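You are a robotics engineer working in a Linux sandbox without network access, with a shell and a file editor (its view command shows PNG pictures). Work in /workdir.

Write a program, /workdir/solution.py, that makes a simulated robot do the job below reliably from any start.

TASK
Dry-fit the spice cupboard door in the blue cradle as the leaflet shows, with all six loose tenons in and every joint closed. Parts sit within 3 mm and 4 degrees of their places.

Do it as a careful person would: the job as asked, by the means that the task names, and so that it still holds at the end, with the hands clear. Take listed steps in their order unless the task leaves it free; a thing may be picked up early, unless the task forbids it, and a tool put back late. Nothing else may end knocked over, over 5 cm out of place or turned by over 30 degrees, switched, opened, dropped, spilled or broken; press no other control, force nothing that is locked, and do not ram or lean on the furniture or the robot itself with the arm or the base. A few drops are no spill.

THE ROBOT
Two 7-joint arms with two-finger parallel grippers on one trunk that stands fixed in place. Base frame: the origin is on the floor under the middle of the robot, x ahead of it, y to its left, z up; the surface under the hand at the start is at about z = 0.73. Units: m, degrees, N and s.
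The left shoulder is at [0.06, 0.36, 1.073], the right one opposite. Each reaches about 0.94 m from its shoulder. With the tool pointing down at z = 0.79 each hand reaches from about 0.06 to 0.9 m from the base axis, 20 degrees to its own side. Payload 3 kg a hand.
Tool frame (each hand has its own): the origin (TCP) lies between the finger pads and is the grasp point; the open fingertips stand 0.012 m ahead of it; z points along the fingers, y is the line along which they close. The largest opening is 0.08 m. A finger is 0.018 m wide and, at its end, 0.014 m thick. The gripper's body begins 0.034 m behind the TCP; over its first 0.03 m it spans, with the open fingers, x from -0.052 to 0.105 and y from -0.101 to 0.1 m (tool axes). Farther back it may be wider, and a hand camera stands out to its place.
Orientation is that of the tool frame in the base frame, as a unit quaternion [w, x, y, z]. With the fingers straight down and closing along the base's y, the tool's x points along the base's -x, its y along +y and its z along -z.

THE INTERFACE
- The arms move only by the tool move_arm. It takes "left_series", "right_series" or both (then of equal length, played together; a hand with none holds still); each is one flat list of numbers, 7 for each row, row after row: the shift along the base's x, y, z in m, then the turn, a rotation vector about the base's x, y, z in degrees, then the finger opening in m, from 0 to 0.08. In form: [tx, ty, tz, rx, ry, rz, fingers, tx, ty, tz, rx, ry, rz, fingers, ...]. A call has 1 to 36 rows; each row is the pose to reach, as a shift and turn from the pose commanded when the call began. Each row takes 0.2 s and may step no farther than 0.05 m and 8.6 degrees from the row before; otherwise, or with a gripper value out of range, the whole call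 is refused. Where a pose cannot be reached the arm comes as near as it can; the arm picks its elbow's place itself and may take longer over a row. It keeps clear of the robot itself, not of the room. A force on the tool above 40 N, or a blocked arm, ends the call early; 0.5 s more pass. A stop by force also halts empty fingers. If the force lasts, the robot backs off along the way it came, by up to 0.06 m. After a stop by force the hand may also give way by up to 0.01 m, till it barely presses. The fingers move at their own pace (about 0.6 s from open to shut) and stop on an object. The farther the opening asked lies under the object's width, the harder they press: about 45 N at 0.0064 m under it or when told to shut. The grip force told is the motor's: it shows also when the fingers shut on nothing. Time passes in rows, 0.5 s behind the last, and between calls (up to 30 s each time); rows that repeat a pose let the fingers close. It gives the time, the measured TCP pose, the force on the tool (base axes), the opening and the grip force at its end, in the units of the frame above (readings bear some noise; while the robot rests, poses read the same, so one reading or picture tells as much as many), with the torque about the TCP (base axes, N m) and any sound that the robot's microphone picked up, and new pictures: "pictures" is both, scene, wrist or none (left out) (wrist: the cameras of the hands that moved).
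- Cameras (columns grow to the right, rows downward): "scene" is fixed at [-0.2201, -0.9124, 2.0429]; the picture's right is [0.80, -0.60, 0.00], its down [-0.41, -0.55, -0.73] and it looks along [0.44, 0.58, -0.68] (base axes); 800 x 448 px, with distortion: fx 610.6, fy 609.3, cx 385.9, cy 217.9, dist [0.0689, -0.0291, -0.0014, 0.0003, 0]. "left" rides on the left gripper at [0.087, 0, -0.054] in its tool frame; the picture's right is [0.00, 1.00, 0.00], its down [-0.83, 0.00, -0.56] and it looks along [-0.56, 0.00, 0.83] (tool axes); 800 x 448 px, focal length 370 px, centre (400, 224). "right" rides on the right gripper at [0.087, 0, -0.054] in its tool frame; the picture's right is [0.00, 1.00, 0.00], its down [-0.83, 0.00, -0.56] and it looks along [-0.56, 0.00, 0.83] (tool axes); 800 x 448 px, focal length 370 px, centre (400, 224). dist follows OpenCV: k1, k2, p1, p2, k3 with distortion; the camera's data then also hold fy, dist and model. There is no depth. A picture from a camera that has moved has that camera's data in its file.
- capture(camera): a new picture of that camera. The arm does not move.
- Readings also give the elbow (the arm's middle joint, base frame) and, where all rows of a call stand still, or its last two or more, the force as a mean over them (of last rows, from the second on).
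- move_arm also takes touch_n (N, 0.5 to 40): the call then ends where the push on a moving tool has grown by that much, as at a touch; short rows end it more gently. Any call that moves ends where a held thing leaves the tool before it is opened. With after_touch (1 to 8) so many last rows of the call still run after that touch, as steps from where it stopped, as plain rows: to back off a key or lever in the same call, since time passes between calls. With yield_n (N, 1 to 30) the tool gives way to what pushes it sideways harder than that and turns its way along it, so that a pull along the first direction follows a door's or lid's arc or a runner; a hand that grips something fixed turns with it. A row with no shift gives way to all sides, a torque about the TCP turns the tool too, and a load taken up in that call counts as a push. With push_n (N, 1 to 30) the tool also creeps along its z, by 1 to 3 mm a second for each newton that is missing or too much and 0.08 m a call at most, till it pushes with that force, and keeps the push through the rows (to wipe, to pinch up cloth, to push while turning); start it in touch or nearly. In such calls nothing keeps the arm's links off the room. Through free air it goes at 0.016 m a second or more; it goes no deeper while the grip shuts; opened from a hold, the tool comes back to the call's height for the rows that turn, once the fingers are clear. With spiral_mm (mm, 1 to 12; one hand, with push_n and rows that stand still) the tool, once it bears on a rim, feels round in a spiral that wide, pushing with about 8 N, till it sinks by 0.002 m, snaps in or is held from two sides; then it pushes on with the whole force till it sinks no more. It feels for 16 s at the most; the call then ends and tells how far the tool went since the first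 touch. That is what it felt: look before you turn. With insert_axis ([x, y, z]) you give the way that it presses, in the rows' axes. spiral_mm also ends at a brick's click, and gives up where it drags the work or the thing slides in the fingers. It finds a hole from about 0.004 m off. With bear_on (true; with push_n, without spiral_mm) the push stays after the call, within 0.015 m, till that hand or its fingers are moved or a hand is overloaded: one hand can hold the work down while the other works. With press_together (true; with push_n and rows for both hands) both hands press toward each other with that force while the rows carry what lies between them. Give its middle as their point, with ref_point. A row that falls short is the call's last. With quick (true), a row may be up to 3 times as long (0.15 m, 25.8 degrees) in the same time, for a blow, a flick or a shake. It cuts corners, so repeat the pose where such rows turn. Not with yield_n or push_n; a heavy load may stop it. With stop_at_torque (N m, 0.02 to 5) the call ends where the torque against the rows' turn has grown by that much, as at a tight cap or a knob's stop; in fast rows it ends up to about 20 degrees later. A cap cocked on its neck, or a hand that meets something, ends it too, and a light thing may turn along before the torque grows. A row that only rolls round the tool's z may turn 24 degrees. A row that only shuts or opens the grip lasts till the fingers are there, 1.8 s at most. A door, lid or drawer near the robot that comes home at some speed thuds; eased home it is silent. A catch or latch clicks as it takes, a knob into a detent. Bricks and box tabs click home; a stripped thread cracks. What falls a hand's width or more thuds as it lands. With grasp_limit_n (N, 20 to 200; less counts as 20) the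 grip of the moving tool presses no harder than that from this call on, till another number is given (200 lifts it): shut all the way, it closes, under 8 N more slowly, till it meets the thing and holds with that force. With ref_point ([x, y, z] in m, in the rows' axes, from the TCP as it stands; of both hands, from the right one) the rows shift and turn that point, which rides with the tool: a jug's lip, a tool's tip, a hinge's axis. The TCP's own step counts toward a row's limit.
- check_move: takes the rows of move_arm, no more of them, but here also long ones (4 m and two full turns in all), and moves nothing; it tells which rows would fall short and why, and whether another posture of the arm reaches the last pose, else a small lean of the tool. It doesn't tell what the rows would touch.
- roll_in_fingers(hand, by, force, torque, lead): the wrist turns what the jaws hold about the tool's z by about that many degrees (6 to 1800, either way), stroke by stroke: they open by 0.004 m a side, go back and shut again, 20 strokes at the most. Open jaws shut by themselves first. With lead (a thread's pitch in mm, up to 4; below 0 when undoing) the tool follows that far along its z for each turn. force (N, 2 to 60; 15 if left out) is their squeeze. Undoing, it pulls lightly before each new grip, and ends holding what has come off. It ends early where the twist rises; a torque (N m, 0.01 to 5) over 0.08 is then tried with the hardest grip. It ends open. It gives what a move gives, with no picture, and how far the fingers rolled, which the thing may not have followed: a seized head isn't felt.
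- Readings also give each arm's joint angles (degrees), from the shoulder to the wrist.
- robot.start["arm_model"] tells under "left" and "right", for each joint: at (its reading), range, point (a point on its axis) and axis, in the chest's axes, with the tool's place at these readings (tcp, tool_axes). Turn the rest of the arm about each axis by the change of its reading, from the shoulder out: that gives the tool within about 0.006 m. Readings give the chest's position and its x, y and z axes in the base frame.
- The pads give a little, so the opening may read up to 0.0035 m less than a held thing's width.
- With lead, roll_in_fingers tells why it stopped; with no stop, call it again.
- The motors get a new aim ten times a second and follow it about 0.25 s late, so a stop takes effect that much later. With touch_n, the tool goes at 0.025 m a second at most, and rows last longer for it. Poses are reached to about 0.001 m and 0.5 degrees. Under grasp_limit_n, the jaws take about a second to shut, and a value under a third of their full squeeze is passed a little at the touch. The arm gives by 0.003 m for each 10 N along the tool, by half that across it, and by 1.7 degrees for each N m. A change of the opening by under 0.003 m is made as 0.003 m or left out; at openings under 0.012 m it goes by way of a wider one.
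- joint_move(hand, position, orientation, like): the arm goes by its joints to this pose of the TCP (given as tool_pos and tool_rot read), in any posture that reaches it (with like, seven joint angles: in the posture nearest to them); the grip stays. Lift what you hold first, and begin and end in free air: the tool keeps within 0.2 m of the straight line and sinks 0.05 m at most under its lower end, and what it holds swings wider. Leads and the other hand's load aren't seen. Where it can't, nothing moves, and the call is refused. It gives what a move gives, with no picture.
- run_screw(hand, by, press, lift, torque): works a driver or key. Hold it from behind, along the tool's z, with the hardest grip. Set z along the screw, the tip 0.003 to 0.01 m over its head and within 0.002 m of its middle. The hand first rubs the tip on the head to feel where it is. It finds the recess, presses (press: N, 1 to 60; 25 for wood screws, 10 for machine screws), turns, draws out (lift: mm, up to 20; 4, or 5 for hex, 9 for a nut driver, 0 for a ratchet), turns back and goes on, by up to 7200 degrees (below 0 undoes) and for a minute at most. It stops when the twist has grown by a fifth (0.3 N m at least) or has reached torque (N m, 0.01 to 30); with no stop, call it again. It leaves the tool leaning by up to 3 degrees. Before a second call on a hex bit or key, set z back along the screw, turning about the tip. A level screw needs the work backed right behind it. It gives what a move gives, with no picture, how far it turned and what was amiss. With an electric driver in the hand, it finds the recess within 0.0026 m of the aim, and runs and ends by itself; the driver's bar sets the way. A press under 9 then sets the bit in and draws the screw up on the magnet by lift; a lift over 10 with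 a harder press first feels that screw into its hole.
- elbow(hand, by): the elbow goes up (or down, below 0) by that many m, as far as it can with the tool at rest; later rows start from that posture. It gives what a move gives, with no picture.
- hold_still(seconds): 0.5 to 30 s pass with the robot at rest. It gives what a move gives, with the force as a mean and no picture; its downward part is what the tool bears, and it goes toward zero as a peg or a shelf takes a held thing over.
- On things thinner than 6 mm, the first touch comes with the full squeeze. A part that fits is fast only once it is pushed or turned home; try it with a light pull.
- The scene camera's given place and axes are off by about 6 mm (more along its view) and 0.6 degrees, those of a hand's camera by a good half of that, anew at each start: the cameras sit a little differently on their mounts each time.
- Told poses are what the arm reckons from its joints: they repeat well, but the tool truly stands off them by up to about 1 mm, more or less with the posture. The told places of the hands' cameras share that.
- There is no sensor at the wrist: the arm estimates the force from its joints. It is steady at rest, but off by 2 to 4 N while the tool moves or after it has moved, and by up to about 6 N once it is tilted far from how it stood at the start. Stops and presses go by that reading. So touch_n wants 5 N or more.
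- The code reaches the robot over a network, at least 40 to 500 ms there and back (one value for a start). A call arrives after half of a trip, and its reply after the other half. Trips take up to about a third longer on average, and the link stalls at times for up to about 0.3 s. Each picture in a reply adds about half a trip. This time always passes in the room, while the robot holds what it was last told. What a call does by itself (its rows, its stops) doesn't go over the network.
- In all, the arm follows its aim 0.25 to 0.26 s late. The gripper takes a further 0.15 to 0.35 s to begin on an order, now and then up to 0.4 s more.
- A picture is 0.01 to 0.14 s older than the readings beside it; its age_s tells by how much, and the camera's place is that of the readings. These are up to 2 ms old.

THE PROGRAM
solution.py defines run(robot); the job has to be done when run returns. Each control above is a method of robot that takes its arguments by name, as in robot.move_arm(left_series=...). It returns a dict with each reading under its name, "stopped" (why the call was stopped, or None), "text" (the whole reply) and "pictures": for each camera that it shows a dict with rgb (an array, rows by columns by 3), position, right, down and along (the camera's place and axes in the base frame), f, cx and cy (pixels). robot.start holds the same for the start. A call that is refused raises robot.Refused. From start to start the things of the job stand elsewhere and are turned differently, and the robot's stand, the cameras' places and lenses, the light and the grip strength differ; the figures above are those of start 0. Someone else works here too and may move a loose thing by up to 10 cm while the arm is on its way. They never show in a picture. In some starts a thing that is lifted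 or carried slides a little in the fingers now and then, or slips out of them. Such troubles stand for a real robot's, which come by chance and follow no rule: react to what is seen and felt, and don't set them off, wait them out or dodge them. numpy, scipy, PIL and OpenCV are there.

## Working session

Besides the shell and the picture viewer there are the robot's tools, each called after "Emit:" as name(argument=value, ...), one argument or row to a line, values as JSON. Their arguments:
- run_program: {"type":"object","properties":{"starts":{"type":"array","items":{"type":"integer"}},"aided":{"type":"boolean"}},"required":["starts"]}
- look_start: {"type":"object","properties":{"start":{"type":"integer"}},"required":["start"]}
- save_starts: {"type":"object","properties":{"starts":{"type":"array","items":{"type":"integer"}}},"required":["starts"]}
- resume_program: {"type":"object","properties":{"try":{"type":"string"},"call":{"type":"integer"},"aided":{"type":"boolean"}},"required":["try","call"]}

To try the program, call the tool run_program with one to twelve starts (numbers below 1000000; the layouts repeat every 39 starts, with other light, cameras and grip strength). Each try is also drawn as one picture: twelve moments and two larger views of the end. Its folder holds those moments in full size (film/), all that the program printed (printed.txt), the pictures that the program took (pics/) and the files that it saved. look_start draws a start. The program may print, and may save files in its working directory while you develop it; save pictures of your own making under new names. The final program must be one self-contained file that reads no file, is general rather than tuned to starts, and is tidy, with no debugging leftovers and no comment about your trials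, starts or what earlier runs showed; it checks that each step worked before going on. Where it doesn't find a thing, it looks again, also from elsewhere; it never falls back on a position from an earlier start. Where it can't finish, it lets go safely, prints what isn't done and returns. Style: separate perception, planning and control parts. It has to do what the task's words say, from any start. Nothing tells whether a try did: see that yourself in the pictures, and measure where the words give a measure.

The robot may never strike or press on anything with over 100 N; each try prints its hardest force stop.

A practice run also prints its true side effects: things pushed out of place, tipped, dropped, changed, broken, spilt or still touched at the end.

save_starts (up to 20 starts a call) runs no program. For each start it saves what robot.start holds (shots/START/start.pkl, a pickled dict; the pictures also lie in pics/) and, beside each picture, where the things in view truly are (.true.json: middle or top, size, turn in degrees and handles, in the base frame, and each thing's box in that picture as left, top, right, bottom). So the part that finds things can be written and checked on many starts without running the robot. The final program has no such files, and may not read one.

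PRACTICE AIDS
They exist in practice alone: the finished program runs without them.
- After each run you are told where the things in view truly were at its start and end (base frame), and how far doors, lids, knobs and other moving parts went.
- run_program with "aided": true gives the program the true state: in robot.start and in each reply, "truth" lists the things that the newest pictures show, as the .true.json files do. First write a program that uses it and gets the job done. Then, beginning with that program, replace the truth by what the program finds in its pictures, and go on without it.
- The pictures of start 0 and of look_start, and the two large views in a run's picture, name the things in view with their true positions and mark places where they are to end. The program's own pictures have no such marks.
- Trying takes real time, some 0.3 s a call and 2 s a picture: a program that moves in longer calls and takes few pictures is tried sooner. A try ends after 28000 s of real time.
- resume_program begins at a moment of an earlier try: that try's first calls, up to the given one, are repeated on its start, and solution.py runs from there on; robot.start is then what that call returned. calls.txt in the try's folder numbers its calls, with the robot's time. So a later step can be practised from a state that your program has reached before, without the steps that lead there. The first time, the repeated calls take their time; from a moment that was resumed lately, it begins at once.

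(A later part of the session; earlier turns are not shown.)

```bash
cd /workdir && cat src/d_scene.py
```

```text
STANDING = spread((2, 2, 0.2), (0.1, 0.05, 2))
LYING = spread(1.5, 2)
RACKED = {"tenon": spread((0.4, 0.4, 0.1), (0.7, 0.5, 1)), "panel": spread((1, 1.5, 0.1), (1.5, 0.2, 0.5))}
SEATED = {"bottom stile": spread((1, 0.5, 0.1), (0.3, 0.02, 0.2)), "top stile": spread((1, 0.7, 0.5), (0.5, 0.2, 0.3)),
          "tenon": spread((0.4, 0.3, 0.3), (1, 1, 1)), "panel": spread((1.5, 0.6, 0.2), (0.3, 0.1, 0.4)),
          **dict.fromkeys(RAILS, spread((0.6, 0.5, 0.2), (0.3, 0.2, 1.2)))}
EVERYWHERE = np.array([(-0.38, -0.56, -0.008), (0.2, 0.56, 0.24)])


def agreement(view, body, others):
    """How much better than by chance a body's edges match a picture as it stands."""
    samples = Samples(view, [body], others)
    if not samples.search(3):
        return 0.0
    misses, trust = samples.match(1.0)
    return (trust * np.exp(-0.5 * (misses / (1.2 * samples.zoom)) ** 2) - 0.5).sum()


def best_guess(view, part, guesses, others=()):
    """That pose of a part from which it can be fitted best to a view.

    The guesses are pairs of a pose and a cost for its unlikeliness, the expected one first.
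    """
    trials = {Body(part.kind, pose, part.play, part.holder): cost for pose, cost in guesses}

    def merit(trial):
        return agreement(view, trial, others) - trials[trial]

    finalists = dict.fromkeys([next(iter(trials)), *sorted(trials, key=merit)[-5:]])
    for trial in finalists:
        fit_part(trial, [view], others)
    return max(finalists, key=merit).as_put


def slides(part):
    """Guesses for a held part, which may have slid down or swung in the fingers since they took it."""
    down = unit(-part.holder.tool.R[2] * (1, 0, 1))
    return [(Pose(down * slide, turn(Y, swing)) @ part.as_put, 1.5 * (slide > 0) + 0.7 * abs(swing))
            for slide in np.arange(0, GRIP_DEPTHS[part.kind], MM) for swing in (0, -2, 2, -4, 4, -7, 7, -11, 11)]


def jolts(part):
    """Guesses for a part that may have shifted, or tipped about its foot, by more than its play."""
    foot = Pose(-Z * SIZES[part.kind] / 2 * (part.play is not LYING))
    draws = np.r_[np.zeros((1, 6)), np.random.default_rng(0).normal(size=(200, 6))]
    return [(part.pose @ foot.nudged(1.7 * draw * part.play) @ foot.inv, np.linalg.norm(draw)) for draw in draws]


def witness(part, views, others):
    """The weight of the evidence for a part just as it stands, its fine details included."""
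    sets = [Samples(view, [part], others) for view in views]
    return sum(samples.evidence()[part].weight for samples in sets if samples.search(3, crowded_too=True))


def best_turn(kind, pose, views, others):
    """Which way round a part fits best at a pose: the weight of the evidence for that, and the turned pose."""
    poses = [pose @ half_turn for half_turn in HALF_TURNS[:1 if SYMMETRIES[kind] is HALF_TURNS else 4]]
    return max(((witness(Body(kind, turned), views, others), turned) for turned in poses), key=lambda option: option[0])


def at_rest(kind, pose):
    """The body of a part that was seen at a pose: top end up, and plumb if it stands on a floor."""
    pose = max((pose @ half_turn for half_turn in SYMMETRIES[kind]), key=lambda turned: turned.R[2, 2])
    x, y, foot = pose.t / MM - Z * SIZES[kind] / 2 / MM
    floor = min((-BOARD_THICKNESS, 0, RACK_FLOOR), key=lambda floor: abs(foot - floor))
    if pose.lean < 2.5 and abs(foot - floor) < 2 and kind != "panel":
        return Body(kind, standing(kind, x, y, floor, pose.yaw), STANDING)
    return Body(kind, pose, LYING)


def has_room(part, others):
    """Whether none of the others is where the core of this part is, or of its upper half if it stands."""
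    core = Boxes((part.pose, bounds(part.kind) * 0.3 + Z * SIZES[part.kind] * 0.3 * part.pose.R[2, 2]))
    return core.clearance(Boxes(*[(other.place, bounds(other.kind)) for other in others])) > 0


class Scene:
    """The kit and its parts as last seen, and the kinds of the parts whose place isn't known."""

    def __init__(self):
        self.kit = Body("kit", Pose())
        self.parts = [Body(kind, pose, RACKED.get(kind, STANDING)) for kind, pose in RACK_PLACES]
        self.missing = ["end rail", "end rail", "twin rail"]
        self.leaflet = Body("leaflet", upright(BOARD_X[1] * MM + 0.012, 0.13, -BOARD_THICKNESS * MM) @ LEAFLET_LEAN)
        self.first_maps, self.last_seen = [], None

    def calibrate(self, views):
        """Settle one arm's calibration on its survey views; returns the evidence for the kit."""
        both = [self.kit, Body("fingertips", Pose(), holder=views[0])]
        for bodies, blur in (([self.kit], 6), (both, 6), (both, 2.5)):
            views[0].calibration.doubt()
            evidence = Evidence()
            for view in views:
                view.arm_error, view.doubt = Pose(), ARM_ERROR
                evidence += fit_view(view, bodies, (), self.parts, calibrate=True, blur=blur)[self.kit]
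        for view in views:
            view.arm_error, view.doubt = Pose(), ARM_ERROR
            self.locate(view)
        return evidence

    def locate(self, view):
        """Work out from the kit alone where a view was taken; from more guesses while that fits badly."""
        expected, doubt, fits = view.arm_error, view.doubt, []
        for shift in [np.zeros(3)] * 2 + [axis * side * MM for axis in np.eye(3) for side in (3, -3)]:
            view.arm_error, view.doubt = expected.shifted(shift), ARM_ERROR * 2 if fits else doubt
            evidence = fit_view(view, [self.kit], (), self.parts, blur=5 if fits else 2.5)[self.kit]
            fits.append((evidence.weight - 15 * bool(fits), evidence.share, view.arm_error, view.doubt))
            if evidence.share > 0.72 or evidence.points < 60:
                break
        _, share, view.arm_error, fitted_doubt = max(fits, key=lambda fit: fit[0])
        if share > 0.65:
            view.calibration.errors.append((view.told, view.arm_error, fitted_doubt))
        view.doubt = doubt

    def observe(self, view):
        """Fit the whole scene to a view; returns the evidence for each body.

        A panel in the camera's own hand shows only its narrow edge, which tells too little.
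        """
        self.locate(view)
        edge_on = [part for part in self.parts if part.kind == "panel" and view.carries(part)]
        loose = [part for part in self.parts if part not in edge_on]
        for part in loose:
            if part.holder:
                part.pose, part.doubt = best_guess(view, part, slides(part)), part.play
        return fit_view(view, [self.kit, *loose], loose, edge_on)

    def around(self, part):
        return [self.kit] + [other for other in self.parts if other is not part]

    def weigh(self, part, views, blur=2.5):
        """Fit one part alone to some views; returns the evidence for it."""
        return fit_part(part, views, self.around(part), blur)

    def catch(self, part, view, hiding=()):
        """Find a part in one view although it may be well off; returns the evidence for it."""
        others = [*self.around(part), *hiding]
        part.pose = best_guess(view, part, jolts(part), others)
        return fit_part(part, [view], others)

    def caught_slide(self, part, view):
        """The pose of a part in the hand whose view this is."""
        part.pose = best_guess(view, part, slides(part))
        fit_part(part, [view])
        return part.pose

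    def has_gone(self, part, views):
        return fit_part(Body(part.kind, part.pose, LYING), views, self.around(part), 4).denies

    def is_mistaken(self, rail, view):
        """Whether a view shows a rail's grooves to be otherwise than thought."""
        others = self.around(rail)
        return witness(rail, [view], others) < max(best_turn(kind, rail.pose, [view], others)[0] for kind in RAILS) - 3

    def lose(self, part):
        self.parts.remove(part)
        self.missing.append(part.kind)
        self.last_seen, part.holder = part.place.t, None

    def edge_maps(self, views):
        return [EdgeMap(view, [self.kit, *self.parts], [self.leaflet, Body("label", Pose())]) for view in views]

    def search(self, views, region=EVERYWHERE, places=()):
        """Look in a region of the views for the missing parts; `places` adds pairs of a kind and a likely pose."""
        for family in (("bottom stile",), ("top stile",), ("panel",), RAILS, ("tenon",)):
            wanted, shape = [kind for kind in self.missing if kind in family], family[-1]
            if wanted:
                guesses = standing_places(shape, views, region, len(wanted) + 2)
                guesses += likely_poses(shape, self.edge_maps(views), self.first_maps, region)[:len(wanted) + 3]
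                guesses += [pose for kind, pose in (*RACK_PLACES, *places) if kind in family]
                self.identify(wanted, self.traces(family, guesses, views)[:len(wanted)], views)
        self.first_maps = self.first_maps or self.edge_maps(views)

    def traces(self, family, guesses, views):
        """The distinct poses near these guesses at which a part of some family shows, clearest first."""
        found, taken = [], list(self.parts)
        for rough in (Body(family[0], pose, LYING) for pose in guesses):
            if has_room(rough, taken) and self.weigh(rough, views, 4).share > 0.35:
                readings = {kind: best_turn(kind, rough.pose, views, self.around(None)) for kind in family}
                kind = max(family, key=lambda kind: readings[kind][0])
                part = Body(kind, readings[kind][1], LYING)
                found.append((self.weigh(part, views), part))
        for evidence, part in sorted(found, key=lambda trace: -trace[0].weight):
            if evidence.proves and has_room(part, taken):
                taken.append(part)
        return [part.pose for part in taken[len(self.parts):]]

    def identify(self, kinds, poses, views):
        """Share out these kinds among the things found at these poses, as suits the views best."""
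        readings = [{kind: best_turn(kind, pose, views, self.around(None)) for kind in set(kinds)} for pose in poses]
        best = max(itertools.permutations(kinds, len(poses)),
                   key=lambda order: sum(reading[kind][0] for kind, reading in zip(order, readings)))
        for kind, reading in zip(best, readings):
            part = at_rest(kind, reading[kind][1])
            self.weigh(part, views, 1.5)
            self.missing.remove(kind)
            self.parts.append(part)
```

```bash
cd /workdir && cat src/c_fit.py
```

```text
# =============================================================================
# Perception
# =============================================================================

class Body:
    """A shape at a pose: in the kit frame, or in the tool frame of the arm that is its `holder`.

    `play` tells how far, in its own axes, a touch may shift it, and `doubt` how far it may be off now.
    """

    def __init__(self, kind, pose, play=None, holder=None):
        self.kind, self.shape = kind, SHAPES[kind]
        self.put(pose, play, holder)

    def put(self, pose, play, holder=None):
        self.pose, self.play, self.doubt, self.holder = pose, play, play, holder
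        self.as_put = pose

    def unsettle(self, share=1.0):
        self.doubt = np.maximum(self.doubt, share * self.play)

    @property
    def place(self):
        """The pose in the kit frame, also while it is held."""
        return self.holder.tool @ self.pose if self.holder else self.pose


def finger_shape(gap):
    """Generous solids around both fingers, in the tool frame."""
    shape, half = Shape(), gap / MM / 2
    for side in (-1, 1):
        shape.solid((-10.5, 10.5), (side * (half + 0.8), side * (half + 17)), (-10, 14))
        shape.solid((-13, 13), (side * (half + 5), side * (half + 32)), (-40, -4))
    return shape


class Calibration:
    """What is known of one arm: its camera's true mount, where it sees the kit, and its `errors` at some poses."""

    def __init__(self, told_mount):
        self.told_mount = told_mount
        self.start_from(Pose((0, 0, TABLE_HEIGHT + BOARD_THICKNESS * MM)))

    def start_from(self, kit):
        self.mount, self.kit = self.told_mount, kit
        self.errors = []
        self.doubt()

    def doubt(self):
        self.covariance = np.diag(np.r_[spread((3, 3, 4), 0.4), spread((8, 8, 3), (0.2, 0.2, 1.5))] ** 2)

    def error_near(self, told):
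        """The arm's likely error at a pose, and the doubt of that, from the nearest pose at which it is known."""
        kept, error, doubt = 0, Pose(), ARM_ERROR
        for other, *known in self.errors:
            nearness = np.exp(-np.sum((other.step_to(told) / spread(250, 50)) ** 2))
            if nearness > 0.97 * kept:
                kept, (error, doubt) = nearness, known
        return (Pose().nudged(kept * Pose().step_to(error)),
                np.sqrt((kept * doubt) ** 2 + (1 - kept ** 2) * ARM_ERROR ** 2 + (0.15 * ARM_ERROR) ** 2))


def spread(shift_mm, turn_deg):
    """Standard deviations of the six freedoms of a pose."""
    return np.r_[np.ones(3) * shift_mm * MM, np.ones(3) * turn_deg * DEG]


ARM_ERROR = spread(0.7, 0.12)
PITCH = 4
"""Pixels from one point to the next along a body's edges."""


class View:
    """A hand camera's picture, with the estimate of where the tool truly was."""

    def __init__(self, picture, hand, told, gap, calibration):
        self.hand, self.told, self.calibration = hand, told, calibration
        self.fingers = finger_shape(gap)
        self.image = cv2.GaussianBlur(np.asarray(picture["rgb"], np.float32), (0, 0), 0.7)
        self.height, self.width = self.image.shape[:2]
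        self.focal = picture["f"]
        self.centre = np.array([picture["cx"], picture["cy"]]) - 0.5
        self.arm_error, self.doubt = calibration.error_near(told)

    @property
    def tool(self):
        return self.calibration.kit.inv @ self.told @ self.arm_error

    @property
    def camera(self):
        return self.tool @ self.calibration.mount

    @property
    def frame(self):
        """Maps kit poses to the arm's own readings, as they hold near this view."""
        return self.told @ self.tool.inv

    def carries(self, body):
        return body.holder is not None and body.holder.hand == self.hand

    def to_camera(self, body):
        return self.calibration.mount.inv @ body.pose if self.carries(body) else self.camera.inv @ body.place

    def pixels(self, points):
        return points[..., :2] / np.maximum(points[..., 2:], 1e-3) * self.focal + self.centre

    def colours(self, pixels):
        """Colours at an array of pixel positions of shape (rows, columns, 2)."""
        return cv2.remap(self.image, pixels.astype(np.float32), None, cv2.INTER_LINEAR)

    def open_area(self):
        """A mask of the picture that is 1 but for its border and the fingers."""
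        mask = np.pad(np.ones((self.height - 8, self.width - 8), np.float32), 4)
        for box in self.fingers.boxes:
            corners = self.calibration.mount.inv(list(itertools.product(*box.T)))
            cv2.fillConvexPoly(mask, cv2.convexHull(self.pixels(corners).astype(np.int32)), 0)
        return mask


def camera_pose(picture):
    axes = np.array([picture["right"], picture["down"], picture["along"]]).T
    return Pose(picture["position"], Rotation.from_matrix(axes).as_matrix())


def free_share(points, pose, boxes, slack=0.25 * MM):
    """What share of the way from the camera to each point (camera frame) is free of boxes that stand at `pose`."""
    origin = pose.inv.t
    rays = points @ pose.R
    rays = np.where(np.abs(rays) < 1e-9, 1e-9, rays)[:, None]
    a, b = (boxes[:, 0] + slack - origin) / rays, (boxes[:, 1] - slack - origin) / rays
    enter, leave = np.minimum(a, b).max(-1), np.maximum(a, b).min(-1)
    return np.where((enter < leave) & (leave > 0), enter, 1).min(-1, initial=1)


def edge_points(view, body):
    """Points along the edges of a body that face the camera; rounded edges count only in outline.

    Returns the points and their edges' directions in the body's frame, and the edges' numbers.
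    """
    pose = view.to_camera(body)
    edges, radii = body.shape.edges, body.shape.radii
    eye = pose.inv.t
    along = unit(edges[:, 1] - edges[:, 0])
    sight = eye - edges[:, 0]
    front = (edges[:, 2:] * sight[:, None]).sum(-1) > 0
    shown = front.any(1) & ((radii == 0) | ~front.all(1))
    outward = unit(np.cross(along, sight))
    outward *= (np.sign((outward * edges[:, 2:].sum(1)).sum(-1)) * radii)[:, None]
    a, b = pose(edges[:, 0] + outward), pose(edges[:, 1] + outward)

    wide, high = (view.centre - 6) / view.focal
    walls = np.array([[1, 0, wide], [-1, 0, wide], [0, 1, high], [0, -1, high]])
    da, db = a @ walls.T, b @ walls.T
    cut = da / np.where(np.abs(da - db) < 1e-12, 1e-12, da - db)
    first, last = np.where(da < 0, cut, 0).max(1), np.where(db < 0, cut, 1).min(1)
    shown &= ~((da < 0) & (db < 0)).any(1) & (first < last)
    a, b = a + (b - a) * first[:, None], a + (b - a) * last[:, None]
    length = np.linalg.norm(view.pixels(a) - view.pixels(b), axis=1)
    margin = np.where(radii > 0, 0, 2.5)
    counts = np.where(shown & (length > 2 * margin + 1), np.ceil((length - 2 * margin) / PITCH), 0).astype(int)

    number = np.repeat(np.arange(len(edges)), counts)
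    rank = np.arange(counts.sum()) - np.repeat(np.cumsum(counts) - counts, counts)
    a, b, length, margin = a[number], b[number], length[number], margin[number]
    s = ((margin + (length - 2 * margin) * (rank + 0.5) / counts[number]) / length)[:, None]
    s = s * a[:, 2:] / (s * a[:, 2:] + (1 - s) * b[:, 2:])
    return pose.inv(a + (b - a) * s), along[number], number


def image_normals(points, directions):
    """Unit normals, in the picture, of lines through camera-frame points."""
    return unit(np.cross(points, directions)[..., :2])


class Samples:
    """The edge points of some bodies that a view should show, with the image edges near them."""

    def __init__(self, view, bodies, others=()):
        self.view, self.bodies = view, list(bodies)
        found = [edge_points(view, body) for body in self.bodies]
        self.local, self.along, self.edge = (np.concatenate(column) for column in zip(*found))
        self.owner = np.concatenate([np.full(len(f[0]), i) for i, f in enumerate(found)])
        self.vagueness = np.concatenate([body.shape.vagueness[f[2]] for body, f in zip(self.bodies, found)])
        points = self.points()
        clear = free_share(points, view.calibration.mount.inv, view.fingers.boxes) == 1
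        clear |= np.array([body.kind == "fingertips" for body in self.bodies])[self.owner]
        for body in dict.fromkeys([*self.bodies, *others]):
            clear &= free_share(points, view.to_camera(body), body.shape.boxes) == 1
        self.keep(clear)

    def keep(self, chosen):
        self.local, self.along = self.local[chosen], self.along[chosen]
        self.edge, self.owner, self.vagueness = self.edge[chosen], self.owner[chosen], self.vagueness[chosen]
        points, directions = self.points(), self.along.copy()
        for i, body in enumerate(self.bodies):
            directions[self.owner == i] = self.along[self.owner == i] @ self.view.to_camera(body).R.T
        self.pixels, self.normals = self.view.pixels(points), image_normals(points, directions)
        self.scale = self.view.focal / points[:, 2]
        self.zoom = np.clip(0.13 / points[:, 2], 1, 2.5)

    def points(self):
        points = np.zeros_like(self.local)
        for i, body in enumerate(self.bodies):
            points[self.owner == i] = self.view.to_camera(body)(self.local[self.owner == i])
        return points

    def crowded(self):
        """Points with another, parallel edge so near that the two blur into one."""
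        i, j = cKDTree(self.pixels).query_pairs(PITCH + 1, output_type="ndarray").T
        apart = np.abs(((self.pixels[i] - self.pixels[j]) * self.normals[i]).sum(1))
        parallel = np.abs((self.normals[i] * self.normals[j]).sum(1)) > 0.9
        close = parallel & (apart > 0.5) & (apart < 2.8)
        return np.isin(np.arange(len(self.local)), np.r_[i[close], j[close]])

    def search(self, reach, crowded_too=False):
        """Find the image edges within `reach` pixels of each point, across its edge; more for near points.

        Tells whether there are points enough for that.
        """
        self.keep(crowded_too | ~self.crowded())
        if len(self.local) < 4:
            return False
        reach = np.ceil(reach * self.zoom.max())
        offsets = np.arange(-reach - 2, reach + 2.1, 0.5)
        line = self.pixels[:, None] + offsets[:, None] * self.normals[:, None]
        tangent = (self.normals[:, ::-1] * (1, -1))[:, None]
        profile = sum(self.view.colours(line + k * tangent) for k in (-1.5, -0.5, 0.5, 1.5)) / 4
        slope = np.linalg.norm(profile[:, 3:] - profile[:, :-3], axis=-1)
        offsets = (offsets[3:] + offsets[:-3]) / 2
        level = (profile[:, 3:] + profile[:, :-3]).mean(-1) / 2
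        before, here, after = slope[:, :-2], slope[:, 1:-1], slope[:, 2:]
        strongest = cv2.dilate(slope, np.ones((1, 15), np.uint8))[:, 1:-1]
        peak = (here >= before) & (here > after) & (here > 0.35 * strongest) & (here > 5)
        relative = here / (level[:, 1:-1] + 25)
        self.strength = np.where(peak, relative ** 2 / (relative ** 2 + 0.1 ** 2), 0)
        bend = np.minimum(before - 2 * here + after, -1e-6)
        self.found = offsets[1:-1] + 0.25 * np.clip((before - after) / bend, -1, 1)
        return True

    def match(self, blur):
        """Each point's distance to its image edge, in pixels, and the trust in that match."""
        moved = ((self.view.pixels(self.points()) - self.pixels) * self.normals).sum(1)
        misses = self.found - moved[:, None]
        weights = self.strength * np.exp(-0.5 * (misses / (blur * self.zoom[:, None])) ** 2)
        total = weights.sum(1)
        return (weights * misses).sum(1) / (total + 1e-9), total / (total + 0.08)

    def jacobian(self, points, frame):
        """Pixel motion across the edges per nudge of a frame (given in camera axes) that carries them."""
        pull = np.c_[self.normals, -(self.normals * points[:, :2]).sum(1) / points[:, 2]]
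        pull *= self.view.focal / points[:, 2:]
        return np.c_[pull @ frame.R, np.cross(points - frame.t, pull) @ frame.R]

    def weights(self):
        """Points of one edge err together, so a long edge counts for less than its points."""
        _, group, size = np.unique(self.owner * 1000 + self.edge, return_inverse=True, return_counts=True)
        return 1 / (0.5 ** 2 + (0.1 ** 2 + (self.vagueness * self.scale) ** 2) * size[group])

    def evidence(self):
        """The Evidence for each body as it stands now."""
        misses, trust = self.match(0.8)
        agree = (trust > 0.5) & (np.abs(misses) < self.zoom)
        return {body: Evidence((self.owner == i).sum(), agree[self.owner == i].sum())
                for i, body in enumerate(self.bodies)}


class Evidence:
    """How many edge points of a body should show, and how many of them do."""

    def __init__(self, points=0, agreeing=0):
        self.points, self.agreeing = int(points), int(agreeing)

    def __add__(self, other):
        return Evidence(self.points + other.points, self.agreeing + other.agreeing)

    @property
    def share(self):
        return self.agreeing / max(self.points, 1)

    @property
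    def weight(self):
        return self.agreeing - 0.5 * self.points

    @property
    def confirms(self):
        return self.points >= 12 and self.share >= 0.55

    @property
    def proves(self):
        return self.points >= 40 and self.share >= 0.66

    @property
    def denies(self):
        return self.points >= 30 and self.share < 0.35


def narrowing(blur):
    """Two rounds of ever smaller distances, in pixels, within which edges are matched."""
    return np.geomspace(blur, 1.2, 7), np.geomspace(1.2, 0.6, 5)


def fit_view(view, bodies, loose=(), others=(), calibrate=False, blur=2.5):
    """Adjust the view and those of the bodies that are `loose` till their edges match the picture.

    `others` only hide edges. With `calibrate`, the camera's mount and the kit's place are
    adjusted as well. Returns the Evidence for each body.
    """
    cal = view.calibration
    unknown = [(view, "arm_error")] + [(body, "pose") for body in loose]
    information = np.diag(np.concatenate([view.doubt, *(body.doubt for body in loose)]) ** -2)
    if calibrate:
        unknown += [(cal, "mount"), (cal, "kit")]
        information = np.pad(information, (0, 12))
        information[-12:, -12:] = np.linalg.inv(cal.covariance)
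    priors = [getattr(*slot) for slot in unknown]

    for schedule in narrowing(blur):
        samples = Samples(view, bodies, others)
        if not samples.search(2.5 * schedule[0]):
            return {body: Evidence() for body in bodies}
        standing = np.array([not view.carries(body) for body in bodies])[samples.owner, None]
        for width in schedule:
            points = samples.points()
            columns = [-samples.jacobian(points, cal.mount.inv) * standing]
            columns += [samples.jacobian(points, view.to_camera(body)) * (samples.owner == bodies.index(body))[:, None]
                        for body in loose]
            if calibrate:
                columns += [-samples.jacobian(points, Pose()), samples.jacobian(points, view.camera.inv) * standing]
            J = np.hstack(columns)
            misses, trust = samples.match(width)
            weighted = J.T * trust * samples.weights()
            drift = np.concatenate([prior.step_to(getattr(*slot)) for prior, slot in zip(priors, unknown)])
            covariance = np.linalg.inv(weighted @ J + information)
            step = covariance @ (weighted @ misses - information @ drift)
            for slot, part in zip(unknown, step.reshape(-1, 6)):
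                setattr(*slot, getattr(*slot).nudged(part))
    if calibrate:
        cal.covariance = covariance[-12:, -12:]
    view.doubt, *doubts = np.sqrt(np.diag(covariance)).reshape(-1, 6)
    for body, doubt in zip(loose, doubts):
        body.doubt = np.maximum(doubt, 0.25 * body.play)
    return samples.evidence()


def fit_part(part, views, others=(), blur=2.5):
    """Adjust one part, within its play, to several views at once; returns the Evidence for it."""
    prior, information = part.pose, np.diag(part.play ** -2)
    for schedule in narrowing(blur):
        sets = [Samples(view, [part], others) for view in views]
        sets = [samples for samples in sets if samples.search(2.5 * schedule[0])]
        for width in schedule:
            stiffness, pull = information, -information @ prior.step_to(part.pose)
            for samples in sets:
                J = samples.jacobian(samples.points(), samples.view.to_camera(part))
                misses, trust = samples.match(width)
                weighted = J.T * trust * samples.weights()
                stiffness, pull = stiffness + weighted @ J, pull + weighted @ misses
            part.pose = part.pose.nudged(np.linalg.solve(stiffness, pull))
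    return sum((samples.evidence()[part] for samples in sets), Evidence())
```

```bash
cd /workdir && cat src/d_find.py; cat dev/brief.sh dev/falltest.py dev/load.py; ls runs* -d; ls
```

```text
class Window:
    """A level rectangle of the kit frame, cut into square cells; rows run along y."""

    def __init__(self, xs, ys, cell):
        self.cell = cell
        self.xy = np.stack(np.meshgrid(np.arange(*xs, cell), np.arange(*ys, cell)), axis=-1).astype(np.float32)

    def edge_field(self, views, height):
        """The direction of picture edges at that height (as a doubled angle), averaged over the views."""
        points = np.dstack([self.xy, np.full(self.xy.shape[:2], height)])
        total, seen = np.zeros(self.xy.shape, np.float32), np.zeros(self.xy.shape[:2], np.float32)
        for view in views:
            local = view.camera.inv(points)
            pixels = view.pixels(local).astype(np.float32)
            shown = cv2.remap(view.open_area(), pixels, None, cv2.INTER_NEAREST) * (local[..., 2] > 0.03)
            gy, gx = np.gradient(np.log(view.colours(pixels) + 20), axis=(0, 1))
            xx, yy, xy = (gx * gx).sum(-1), (gy * gy).sum(-1), (gx * gy).sum(-1)
            total += np.dstack([xx - yy, 2 * xy]) * (shown / (xx + yy + 0.1 ** 2))[..., None]
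            seen += shown
        return cv2.GaussianBlur(total / np.maximum(seen, 1)[..., None], (0, 0), 0.8)


def level_outline(shape, pose, cell):
    """Points and direction angles along a shape's upper, level edges, grouped by height."""
    levels = {}
    for (a, b, *normals), radius in zip(shape.edges, shape.radii):
        a, b, normals = pose(a), pose(b), np.array(normals) @ pose.R.T
        if abs(a[2] - b[2]) < 0.1 * MM and normals[:, 2].max() > 0.99:
            count = int(np.ceil(np.linalg.norm(b - a) / cell))
            points = a + np.outer((np.arange(count) + 0.5) / count, b - a) + 0.7 * radius * normals.sum(0)
            angle = np.arctan2(b[1] - a[1], b[0] - a[0])
            levels.setdefault(round(points[0, 2], 3), []).extend((x, y, angle) for x, y, _ in points)
    return {height: np.array(rows) for height, rows in levels.items()}


def scan(views, shape, rest, window, yaws, count):
    """The likeliest places in a window for a shape that has the height and attitude of `rest`.

    Returns up to `count` pairs of a score (0 to 1) and a pose, best first.
    """
    levels = level_outline(shape, rest, window.cell)
    fields = {height: cv2.split(window.edge_field(views, height)) for height in levels}
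    best, best_yaw = np.zeros((2, *window.xy.shape[:2]), np.float32)
    for yaw in yaws:
        score = 0
        for height, outline in levels.items():
            cells = np.rint(outline[:, :2] @ turn(Z, yaw)[:2, :2].T / window.cell).astype(int)
            half, doubled = np.abs(cells).max(0), 2 * (outline[:, 2] + yaw * DEG)
            for field, weights in zip(fields[height], (-np.cos(doubled), -np.sin(doubled))):
                kernel = np.zeros(2 * half[::-1] + 1, np.float32)
                np.add.at(kernel, tuple((cells + half).T[::-1]), weights)
                score = score + cv2.filter2D(field, -1, kernel, borderType=cv2.BORDER_CONSTANT)
        best_yaw[score > best] = yaw
        best = np.maximum(best, score)
    best /= sum(map(len, levels.values()))
    peaks = []
    while len(peaks) < count and best.max() > 0.08:
        row, column = np.unravel_index(best.argmax(), best.shape)
        peaks.append((best[row, column], upright(*window.xy[row, column], 0, best_yaw[row, column]) @ rest))
        cv2.circle(best, (int(column), int(row)), int(12 * MM / window.cell), 0, -1)
    return peaks


def find_kit(views):
    """Where the kit is in the base frame, or None, from views that aren't calibrated yet."""
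    window = Window((0.1, 1.15), (-0.8, 0.8), 4 * MM)
    peaks = scan(views, SHAPES["kit"], Pose(), window, np.arange(-30, 31, 1.5), 1)
    return views[0].calibration.kit @ peaks[0][1] if peaks and peaks[0][0] > 0.15 else None


def find_leaflet(views):
    """The pose of the leaflet, which leans back from its foot, or None."""
    foot = Shape()
    foot.line((0, -210), (0, 210), 0.01)
    window = Window((0.141, 0.22), (-0.16, 0.44), 2 * MM)
    peaks = scan(views, foot, Pose((0, 0, -4 * MM)), window, np.arange(-9, 9.1, 0.5), 1)
    return peaks[0][1].shifted(-5 * MM * Z) @ LEAFLET_LEAN if peaks and peaks[0][0] > 0.15 else None


def sharp_edges(image, mask):
    """The pixels, in reading order, and normals of an image's edges; shading and faint grain are left out."""
    slopes = np.array(np.gradient(cv2.GaussianBlur(np.sqrt(image + 20), (0, 0), 0.8), axis=(1, 0)))
    slopes = np.take_along_axis(slopes, (slopes ** 2).sum(0).argmax(-1)[None, ..., None], -1)[..., 0]
    steepness = np.hypot(*slopes)
    crest = steepness - cv2.morphologyEx(steepness, cv2.MORPH_OPEN, np.ones((7, 7)))
    scaled = slopes * crest / (steepness + 1e-6) * 1000
    rows, columns = np.nonzero(cv2.Canny(*scaled.astype(np.int16), 90, 180, L2gradient=True) * mask)
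    return np.c_[columns, rows], unit(slopes[:, rows, columns].T)


class EdgeMap:
    """The edges in a view that the `known` bodies don't account for, laid out for quick lookup.

    The `busy` bodies, those with print on them, are left out.
    """

    DIRECTIONS = 8

    def __init__(self, view, known, busy):
        self.view, self.camera = view, view.camera
        depth = self.depth_image(known)
        usable = view.open_area() * (self.depth_image(busy) >= depth)
        self.depth = np.float16(cv2.dilate(depth, np.ones((9, 9))) * usable)
        pixels, normals = sharp_edges(view.image, usable)

        expected = Samples(view, known)
        _, near = cKDTree(expected.pixels).query(pixels, 4, distance_upper_bound=PITCH)
        theirs = np.r_[expected.normals, [(0, 0)]][near]
        across = ((np.r_[expected.pixels, [(0, 0)]][near] - pixels[:, None]) * theirs).sum(-1)
        new = ~((np.abs((theirs * normals[:, None]).sum(-1)) > 0.8) & (np.abs(across) < 2.2)).any(1)
        self.pixels, self.normals = pixels[new], normals[new]

        angles = np.arange(self.DIRECTIONS) * np.pi / self.DIRECTIONS
        self.directed = np.array([self.distance_image(np.abs(self.normals @ normal) > 0.95)
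                                  for normal in zip(np.cos(angles), np.sin(angles))])
        self.distance = self.directed.min(0)

    def depth_image(self, bodies):
        """The depth at which each pixel meets one of these bodies, up to a metre."""
        view = self.view
        rays = self.rays(np.mgrid[2:view.width:4, 2:view.height:4].T)
        depth = np.min([free_share(rays.reshape(-1, 3), view.to_camera(body), body.shape.boxes) for body in bodies], 0)
        return np.float32(depth).reshape(rays.shape[:2]).repeat(4, axis=0).repeat(4, axis=1)

    def distance_image(self, chosen):
        """Each pixel's distance from the chosen edge pixels, in quarter pixels."""
        mask = np.ones(self.depth.shape, np.uint8)
        mask[tuple(self.pixels[chosen].T[::-1])] = 0
        return np.uint8(np.minimum(4 * cv2.distanceTransform(mask, cv2.DIST_L2, 5), 255))

    def rays(self, pixels):
        """Camera-frame points at unit depth."""
        level = (pixels - self.view.centre) / self.view.focal
        return np.concatenate([level, np.ones_like(level[..., :1])], axis=-1)

    def cells(self, points):
        """Rows and columns of camera-frame points, and which of the points are in sight."""
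        pixels = np.clip(self.view.pixels(points) + 0.5, 0, (self.view.width - 1, self.view.height - 1)).astype(np.int32)
        cells = pixels[..., 1], pixels[..., 0]
        return cells, (points[..., 2] > 0.03) & (points[..., 2] < self.depth[cells] + 3 * MM)

    def support(self, points):
        """For kit points: how nearly they fall on an edge (0 to 1), and whether they are in sight at all."""
        cells, shown = self.cells(self.camera.inv(points))
        return np.array([shown * np.exp(-0.02 * np.float32(self.distance[cells]) ** 2), shown])

    def planes(self, points):
        """For kit points, the normals of the planes through the camera and the nearest edge."""
        local = self.camera.inv(points)
        _, nearest = cKDTree(self.pixels).query(self.view.pixels(local), distance_upper_bound=5)
        normals = np.r_[self.normals, [(0, 0)]][nearest]
        return unit(np.c_[normals, -(normals * local[:, :2]).sum(1) / local[:, 2]]) @ self.camera.R.T

    def score(self, frame, places, axes, blur):
        """How well a Wireframe matches at each of many poses, allowing its edges to be `blur` off."""
        places, axes = np.float32(self.camera.inv(places)), np.float32(self.camera.R.T @ axes)
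        points = places[:, None] + frame.points @ axes.swapaxes(1, 2)
        cells, shown = self.cells(points)
        eyes = -(places[:, None] @ axes)[:, 0]
        shown &= (np.c_[eyes, -eyes] > frame.halves) @ frame.faces
        planes = np.cross(points, frame.along @ axes.swapaxes(1, 2))
        direction = np.rint(np.arctan2(planes[..., 1], planes[..., 0]) * self.DIRECTIONS / np.pi).astype(int)
        reach = 4 * (1 + blur * self.view.focal / np.maximum(points[..., 2], 0.03))
        match = np.maximum(1 - self.directed[(direction % self.DIRECTIONS, *cells)] / reach, 0)
        return (shown * (match - 0.2)) @ frame.weights


class Wireframe:
    """A few points on the edges of a part's outer box, each with its edge's direction and its two faces."""

    def __init__(self, kind):
        half, rows = SIZES[kind] / 2 - 0.3 * SHAPES[kind].radii.max(), []
        for axis, *signs in itertools.product(range(3), (-1, 1), (-1, 1)):
            along, *across = np.roll(np.eye(3), -axis, axis=0)
            faces = np.array(signs)[:, None] * across
            count = int(np.sqrt(half[axis] / (3 * MM)) + 0.5)
            rows += [((faces.sum(0) + along * s) * half, along, np.c_[faces, -faces].max(0) > 0, np.sqrt(half[axis]))
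                     for s in (2 * np.arange(count) + 1) / count - 1]
        self.points, self.along, faces, weights = (np.array(column, np.float32) for column in zip(*rows))
        self.halves, self.faces, self.weights = np.r_[half, half], faces.T > 0, weights / weights.sum()


def edges_in_space(maps, earlier, region):
    """Points in a region (two corners) at which new edges of several views meet, and their directions.

    What the `earlier` maps show as well isn't new.
    """
    heights, found = np.arange(*region[:, 2], 2 * MM), []
    for own in maps:
        rays = own.rays(own.pixels[::3]) @ own.camera.R.T
        points = own.camera.t + rays[:, None] * ((heights - own.camera.t[2]) / np.minimum(rays[:, 2:], -0.05))[..., None]
        points = points[((region[0] <= points) & (points <= region[1])).all(-1)]
        points = points[sum(edges.support(points)[0] for edges in maps) > 1.8]
        weights, shown = np.stack([edges.support(points) for edges in maps], axis=1)
        planes = np.array([edges.planes(points) for edges in maps])
        spreads, axes = np.linalg.eigh(np.einsum("vn,vni,vnj->nij", weights, planes, planes))
        merit = (weights.sum(0) - 25 * spreads[:, 0]) / (shown.sum(0) + 2) * (spreads[:, 1] > 0.05)
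        old, shown = sum((edges.support(points) for edges in earlier), np.zeros((2, len(points))))
        found.append(np.c_[merit - old / (shown + 0.5), points, axes[..., 0]])
    found = np.concatenate(found)
    found = found[np.argsort(-found[:, 0])]
    _, first = np.unique(np.rint(found[:, 1:4] / (4 * MM)), axis=0, return_index=True)
    found = found[np.sort(first)][:600]
    return np.split(found[found[:, 0] > 0.15, 1:], 2, axis=1)


def likely_poses(kind, maps, earlier, region):
    """The poses, in any attitude, at which a part's box best explains new edges, best first.

    Boxes are hung on edges found in space at random, and the best of them climb by small random steps.
    """
    points, directions = edges_in_space(maps, earlier, region)
    if len(points) == 0:
        return []
    frame, dice = Wireframe(kind), np.random.default_rng(len(points))

    def score(places, axes, blur):
        lowest = places[:, 2] - np.abs(axes[:, 2]) @ frame.halves[:3]
        on_board = (np.abs(places[:, :2] / MM - np.mean([BOARD_X, BOARD_Y], 1)) < np.ptp([BOARD_X, BOARD_Y], 1) / 2 - 30).all(1)
        sunk = np.maximum(np.where(on_board, 0, -BOARD_THICKNESS * MM) - lowest, 0)
        scores = [sum(edges.score(frame, places[i:i + 2000], axes[i:i + 2000], blur) for edges in maps)
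                  for i in range(0, len(places), 2000)]
        return np.concatenate(scores) - 0.1 * (sunk / blur) ** 2

    anchor, mark = dice.integers(len(points), size=30000), dice.integers(len(frame.points), size=30000)
    first = directions[anchor]
    second = unit(np.cross(first, dice.normal(size=first.shape)))
    own = np.stack([np.roll(frame.along[mark], k, axis=1) for k in range(3)], axis=1)
    axes = np.stack([first, second, np.cross(first, second)], axis=2) @ own
    places = points[anchor] - np.einsum("nij,nj->ni", axes, frame.points[mark])

    levers = np.linalg.norm(frame.halves[:3] * (1 - np.eye(3)), axis=1)
    for count, blur in ((200, 5 * MM), (70, 3.5 * MM), (24, 2 * MM)):
        best = np.argsort(-score(places, axes, blur))[:count]
        places, axes = places[best], axes[best]
        for _ in range(6):
            steps = dice.standard_t(2, (count, 24, 6)) * dice.integers(2, size=(count, 24, 6)) * blur / 2
            steps[:, 0] = 0
            turns = rotation((steps[..., 3:] / levers).reshape(-1, 3))
            pivots = frame.points[dice.integers(len(frame.points), size=len(turns))]
            shifts = steps[..., :3].reshape(-1, 3) + pivots - np.einsum("nij,nj->ni", turns, pivots)
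            places, axes = np.repeat(places, 24, axis=0), np.repeat(axes, 24, axis=0)
            places, axes = places + np.einsum("nij,nj->ni", axes, shifts), axes @ turns
            scores = score(places, axes, blur).reshape(count, 24)
            best = scores.argmax(1) + 24 * np.arange(count)
            places, axes = places[best], axes[best]
    poses = []
    for i in np.argsort(-scores.max(1)):
        pose = Pose(places[i], axes[i])
        if all(mismatch(pose, other, kind, HALF_TURNS) > 6 * MM for other in poses):
            poses.append(pose)
    return poses


def standing_places(kind, views, region, count):
    """The likeliest poses of a part that stands on the board, on the table or in its rack."""
    length = SIZES[kind][0]
    window = Window(*region.T[:2], 1 * MM if length < 0.1 else 2 * MM)
    yaws = np.arange(0, 180, 4 * window.cell / length / DEG)
    peaks = []
    for floor in (0, -BOARD_THICKNESS) + (RACK_FLOOR,) * (kind not in RAILS):
        for score, pose in scan(views, SHAPES[kind], standing(kind, 0, 0, floor, 0), window, yaws, count):
            inset = min(np.ptp(span) / 2 - abs(at / MM - np.mean(span)) for at, span in zip(pose.t, (BOARD_X, BOARD_Y)))
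            if inset < 0 if floor < 0 else inset > -10:
                peaks.append((score, pose))
    return [pose for _, pose in sorted(peaks, key=lambda peak: -peak[0])[:count]]
for d in /workdir/runs/$1*; do echo "## $d"; grep -E "${2:-MISHAP|truth new|search|end real|Traceback|NOTE}" $d/log.txt | sed -E 's/ +/ /g' | cut -c1-${3:-170}; done
__name__='x'
exec(open('/workdir/dev/plantest.py').read())
kind=sys.argv[1]; N=int(sys.argv[2]); rng=np.random.default_rng(1); res=[]
for i in range(N):
    s=int(rng.integers(39)); org,sc,pl=layout(s); loose=list(sc.parts); steps=leaflet_steps()
    upto={'tenon':[1,4][i%2],'rail':2,'stile':[0,5][i%2],'panel':3}[kind]
    for step in steps[:upto]:
        for seat in step:
            p=[p for p in loose if p.kind==seat.kind][0]; loose.remove(p); seat.part=p; p.put(seat.pose,SEATED[p.kind])
    seats=steps[upto]; part=[p for p in loose if p.kind==seats[0].kind][0]; a,b=part.pose.t,seats[int(rng.integers(len(seats)))].pose.t
    face=int(rng.random()<0.7) if 'stile' not in kind else 1
    att=turn(X,90*rng.choice([-1,1])) if face else turn(Y,90*rng.choice([-1,1]))
    for k in range(300):
        c=a+(b-a)*rng.random()*0.8+rng.normal(size=3)*0.04; R=turn(Z,rng.random()*360 if 'stile' not in kind else 0)@(att if 'stile' not in kind else turn(Z,90+rng.normal()*8)@att)
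        around=pl.around(part); h=np.abs(R[2])@SIZES[part.kind]/2
        for z in (0,18,19,28,32,12):
            pose=Pose((c[0],c[1],z*MM+h+1e-4),R)
            if Boxes((pose,bounds(part.kind))).clearance(around)>0 and Boxes((pose.shifted(-Z*MM),bounds(part.kind)*(0.3+0.7*np.abs(R[2])))).clearance(around)<0 or (z==18 and 'stile' in kind and Boxes((pose,bounds(part.kind))).clearance(around)>0 and -0.21<c[0]<-0.1): break
        else: continue
        if -0.245<c[0]<0.12: break
    part.put(pose,LYING); t0=time.time()
    t=pl.righting(part,seats,loose); how='R'
    if t is None: t=pl.lay_open(part,seats,loose); how='L'
    if t is None: how='-'
    res.append(how)
    if how!='R' or i<6:
        print(s,org[:2],'face',face,(pose.t*1000).round(),how,'%.1fs'%(time.time()-t0),end=' ')
        if how=='R':
            A,B=t.seat.pose@t.grasp.pose,t.seat.pose@t.onward.grasp.pose
            print(t.hand,'%.1f'%t.cost,'lean %d'%(180-(pose@t.grasp.pose).lean),(t.grasp.pose.t*1000).round(),'meet',(t.seat.pose.t*1000).round(),A.R[:,2],B.R[:,2],t.onward.seat.name,end='')
        print(flush=True)
print(kind,''.join(res))
import types,sys,pickle,json,time,glob
sys.path.insert(0,'/workdir/dev')
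for _f in sorted(glob.glob('/workdir/src/*.py')): exec(compile(open(_f).read(),_f,'exec'))
np.set_printoptions(precision=2,suppress=True,linewidth=170)
KIND={'grooved stile':'stile','end rail':'end rail','twin groove rail':'twin rail','loose tenon':'tenon','painted door panel':'panel'}
def start_of(s): return pickle.load(open(f'/workdir/shots/{s}/start.pkl','rb'))
def truth_of(s):
    seen={}
    for c in ('scene','left','right'):
        for t in json.load(open(f'/workdir/shots/{s}/pics/000_{c}.true.json'))['things']: seen[(t['name'],tuple(t.get('centre',t.get('top',[]))))]=t
    T=list(seen.values()); top=[t for t in T if t['name']=='grooved stile' and t['tilt']>170][0]
    return np.array([top['centre'][0]+0.12,top['centre'][1],0.739]),T
def told_of(r,h):
    q=r[h+'_tool_rot']; return Pose(r[h+'_tool_pos'],Rotation.from_quat([*q[1:],q[0]]).as_matrix())
def draw(view,bodies,scale=1):
    s=Samples(view,bodies); s.search(3); m,t=s.match(0.8)
    im=cv2.resize(np.clip(view.image[...,::-1],0,255).astype('u1'),None,fx=scale,fy=scale,interpolation=cv2.INTER_CUBIC)
    for p,mm,tt in zip(s.pixels,m,t):
        cv2.circle(im,tuple(int(round(((v+0.5)*scale-0.5)*16)) for v in p),12 if scale==1 else 18,(0,255,0) if tt>0.5 and abs(mm)<1 else (0,0,255),-1,cv2.LINE_AA,4)
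    return im
from mont import mont
class Run:
    def __init__(s,name):
        s.dir=glob.glob(f'/workdir/runs/{name}*')[0]; s.log=pickle.load(open(s.dir+'/log.pkl','rb')); s.looks={l['call']:l for l in s.log['looks']}
        st=s.log['start']; s.cal={h:Calibration(told_of(st,h).inv@camera_pose(st['pictures'][h])) for h in HANDS}
        s.origin=s.log.get('origin')
        F=sorted([f for f in glob.glob(s.dir+'/pics/*.png') if '/000_' not in f],key=lambda f:int(f.split('/')[-1].split('_')[0])); s.files=dict(zip(s.picture_calls(),F))
        for l in s.log['looks']: s.cal[l['hand']].mount=Pose(*l['mount']); s.cal[l['hand']].kit=Pose(*l['kit'])
    def reply(s,n): return s.log['calls'][n-1][2]
    def picture_calls(s): return [i+1 for i,c in enumerate(s.log['calls']) if c[2]['pictures']]
    def view(s,n):
        r=s.reply(n); (h,p),=r['pictures'].items(); p=dict(p,rgb=cv2.imread(s.files[n])[...,::-1])
        v=View(p,h,told_of(r,h),r[h+'_finger_gap'],s.cal[h]); v.call=n; return v
    def state(s,n,when='before'):
        l=s.looks[n]; v=s.view(n); sc=Scene(); sc.parts=[]; focus=[]
        s.cal[v.hand].mount=Pose(*l['mount']); s.cal[v.hand].kit=Pose(*l['kit'])
        for k,p,play,holder,f,*more in l[when]:
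            b=Body(k,Pose(*p),play); sc.parts.append(b)
            if holder: b.holder=types.SimpleNamespace(hand=holder,tool=v.tool) if isinstance(holder,str) else types.SimpleNamespace(hand=holder[0],tool=Pose(*holder[1]))
            if holder and not isinstance(holder,str): b.as_put=Pose(*holder[2])
            if more: b.doubt=more[0]
            if f: focus.append(b)
        if when=='after': v.arm_error=Pose(*l['arm_error'])
        return v,sc,focus
def crop(v,sc,body,scale=3,size=(260,220)):
    im=draw(v,[sc.kit]+sc.parts,scale)
    c=v.pixels(v.to_camera(body).t[None])[0]; x0=int(np.clip(c[0]-size[0]/2,0,800-size[0])); y0=int(np.clip(c[1]-size[1]/2,0,448-size[1]))
    return im[y0*scale:(y0+size[1])*scale,x0*scale:(x0+size[0])*scale].copy()
runs
all.txt
build.sh
dev
mont.py
pics
runs
shots
solution.py
src
start0
v
```

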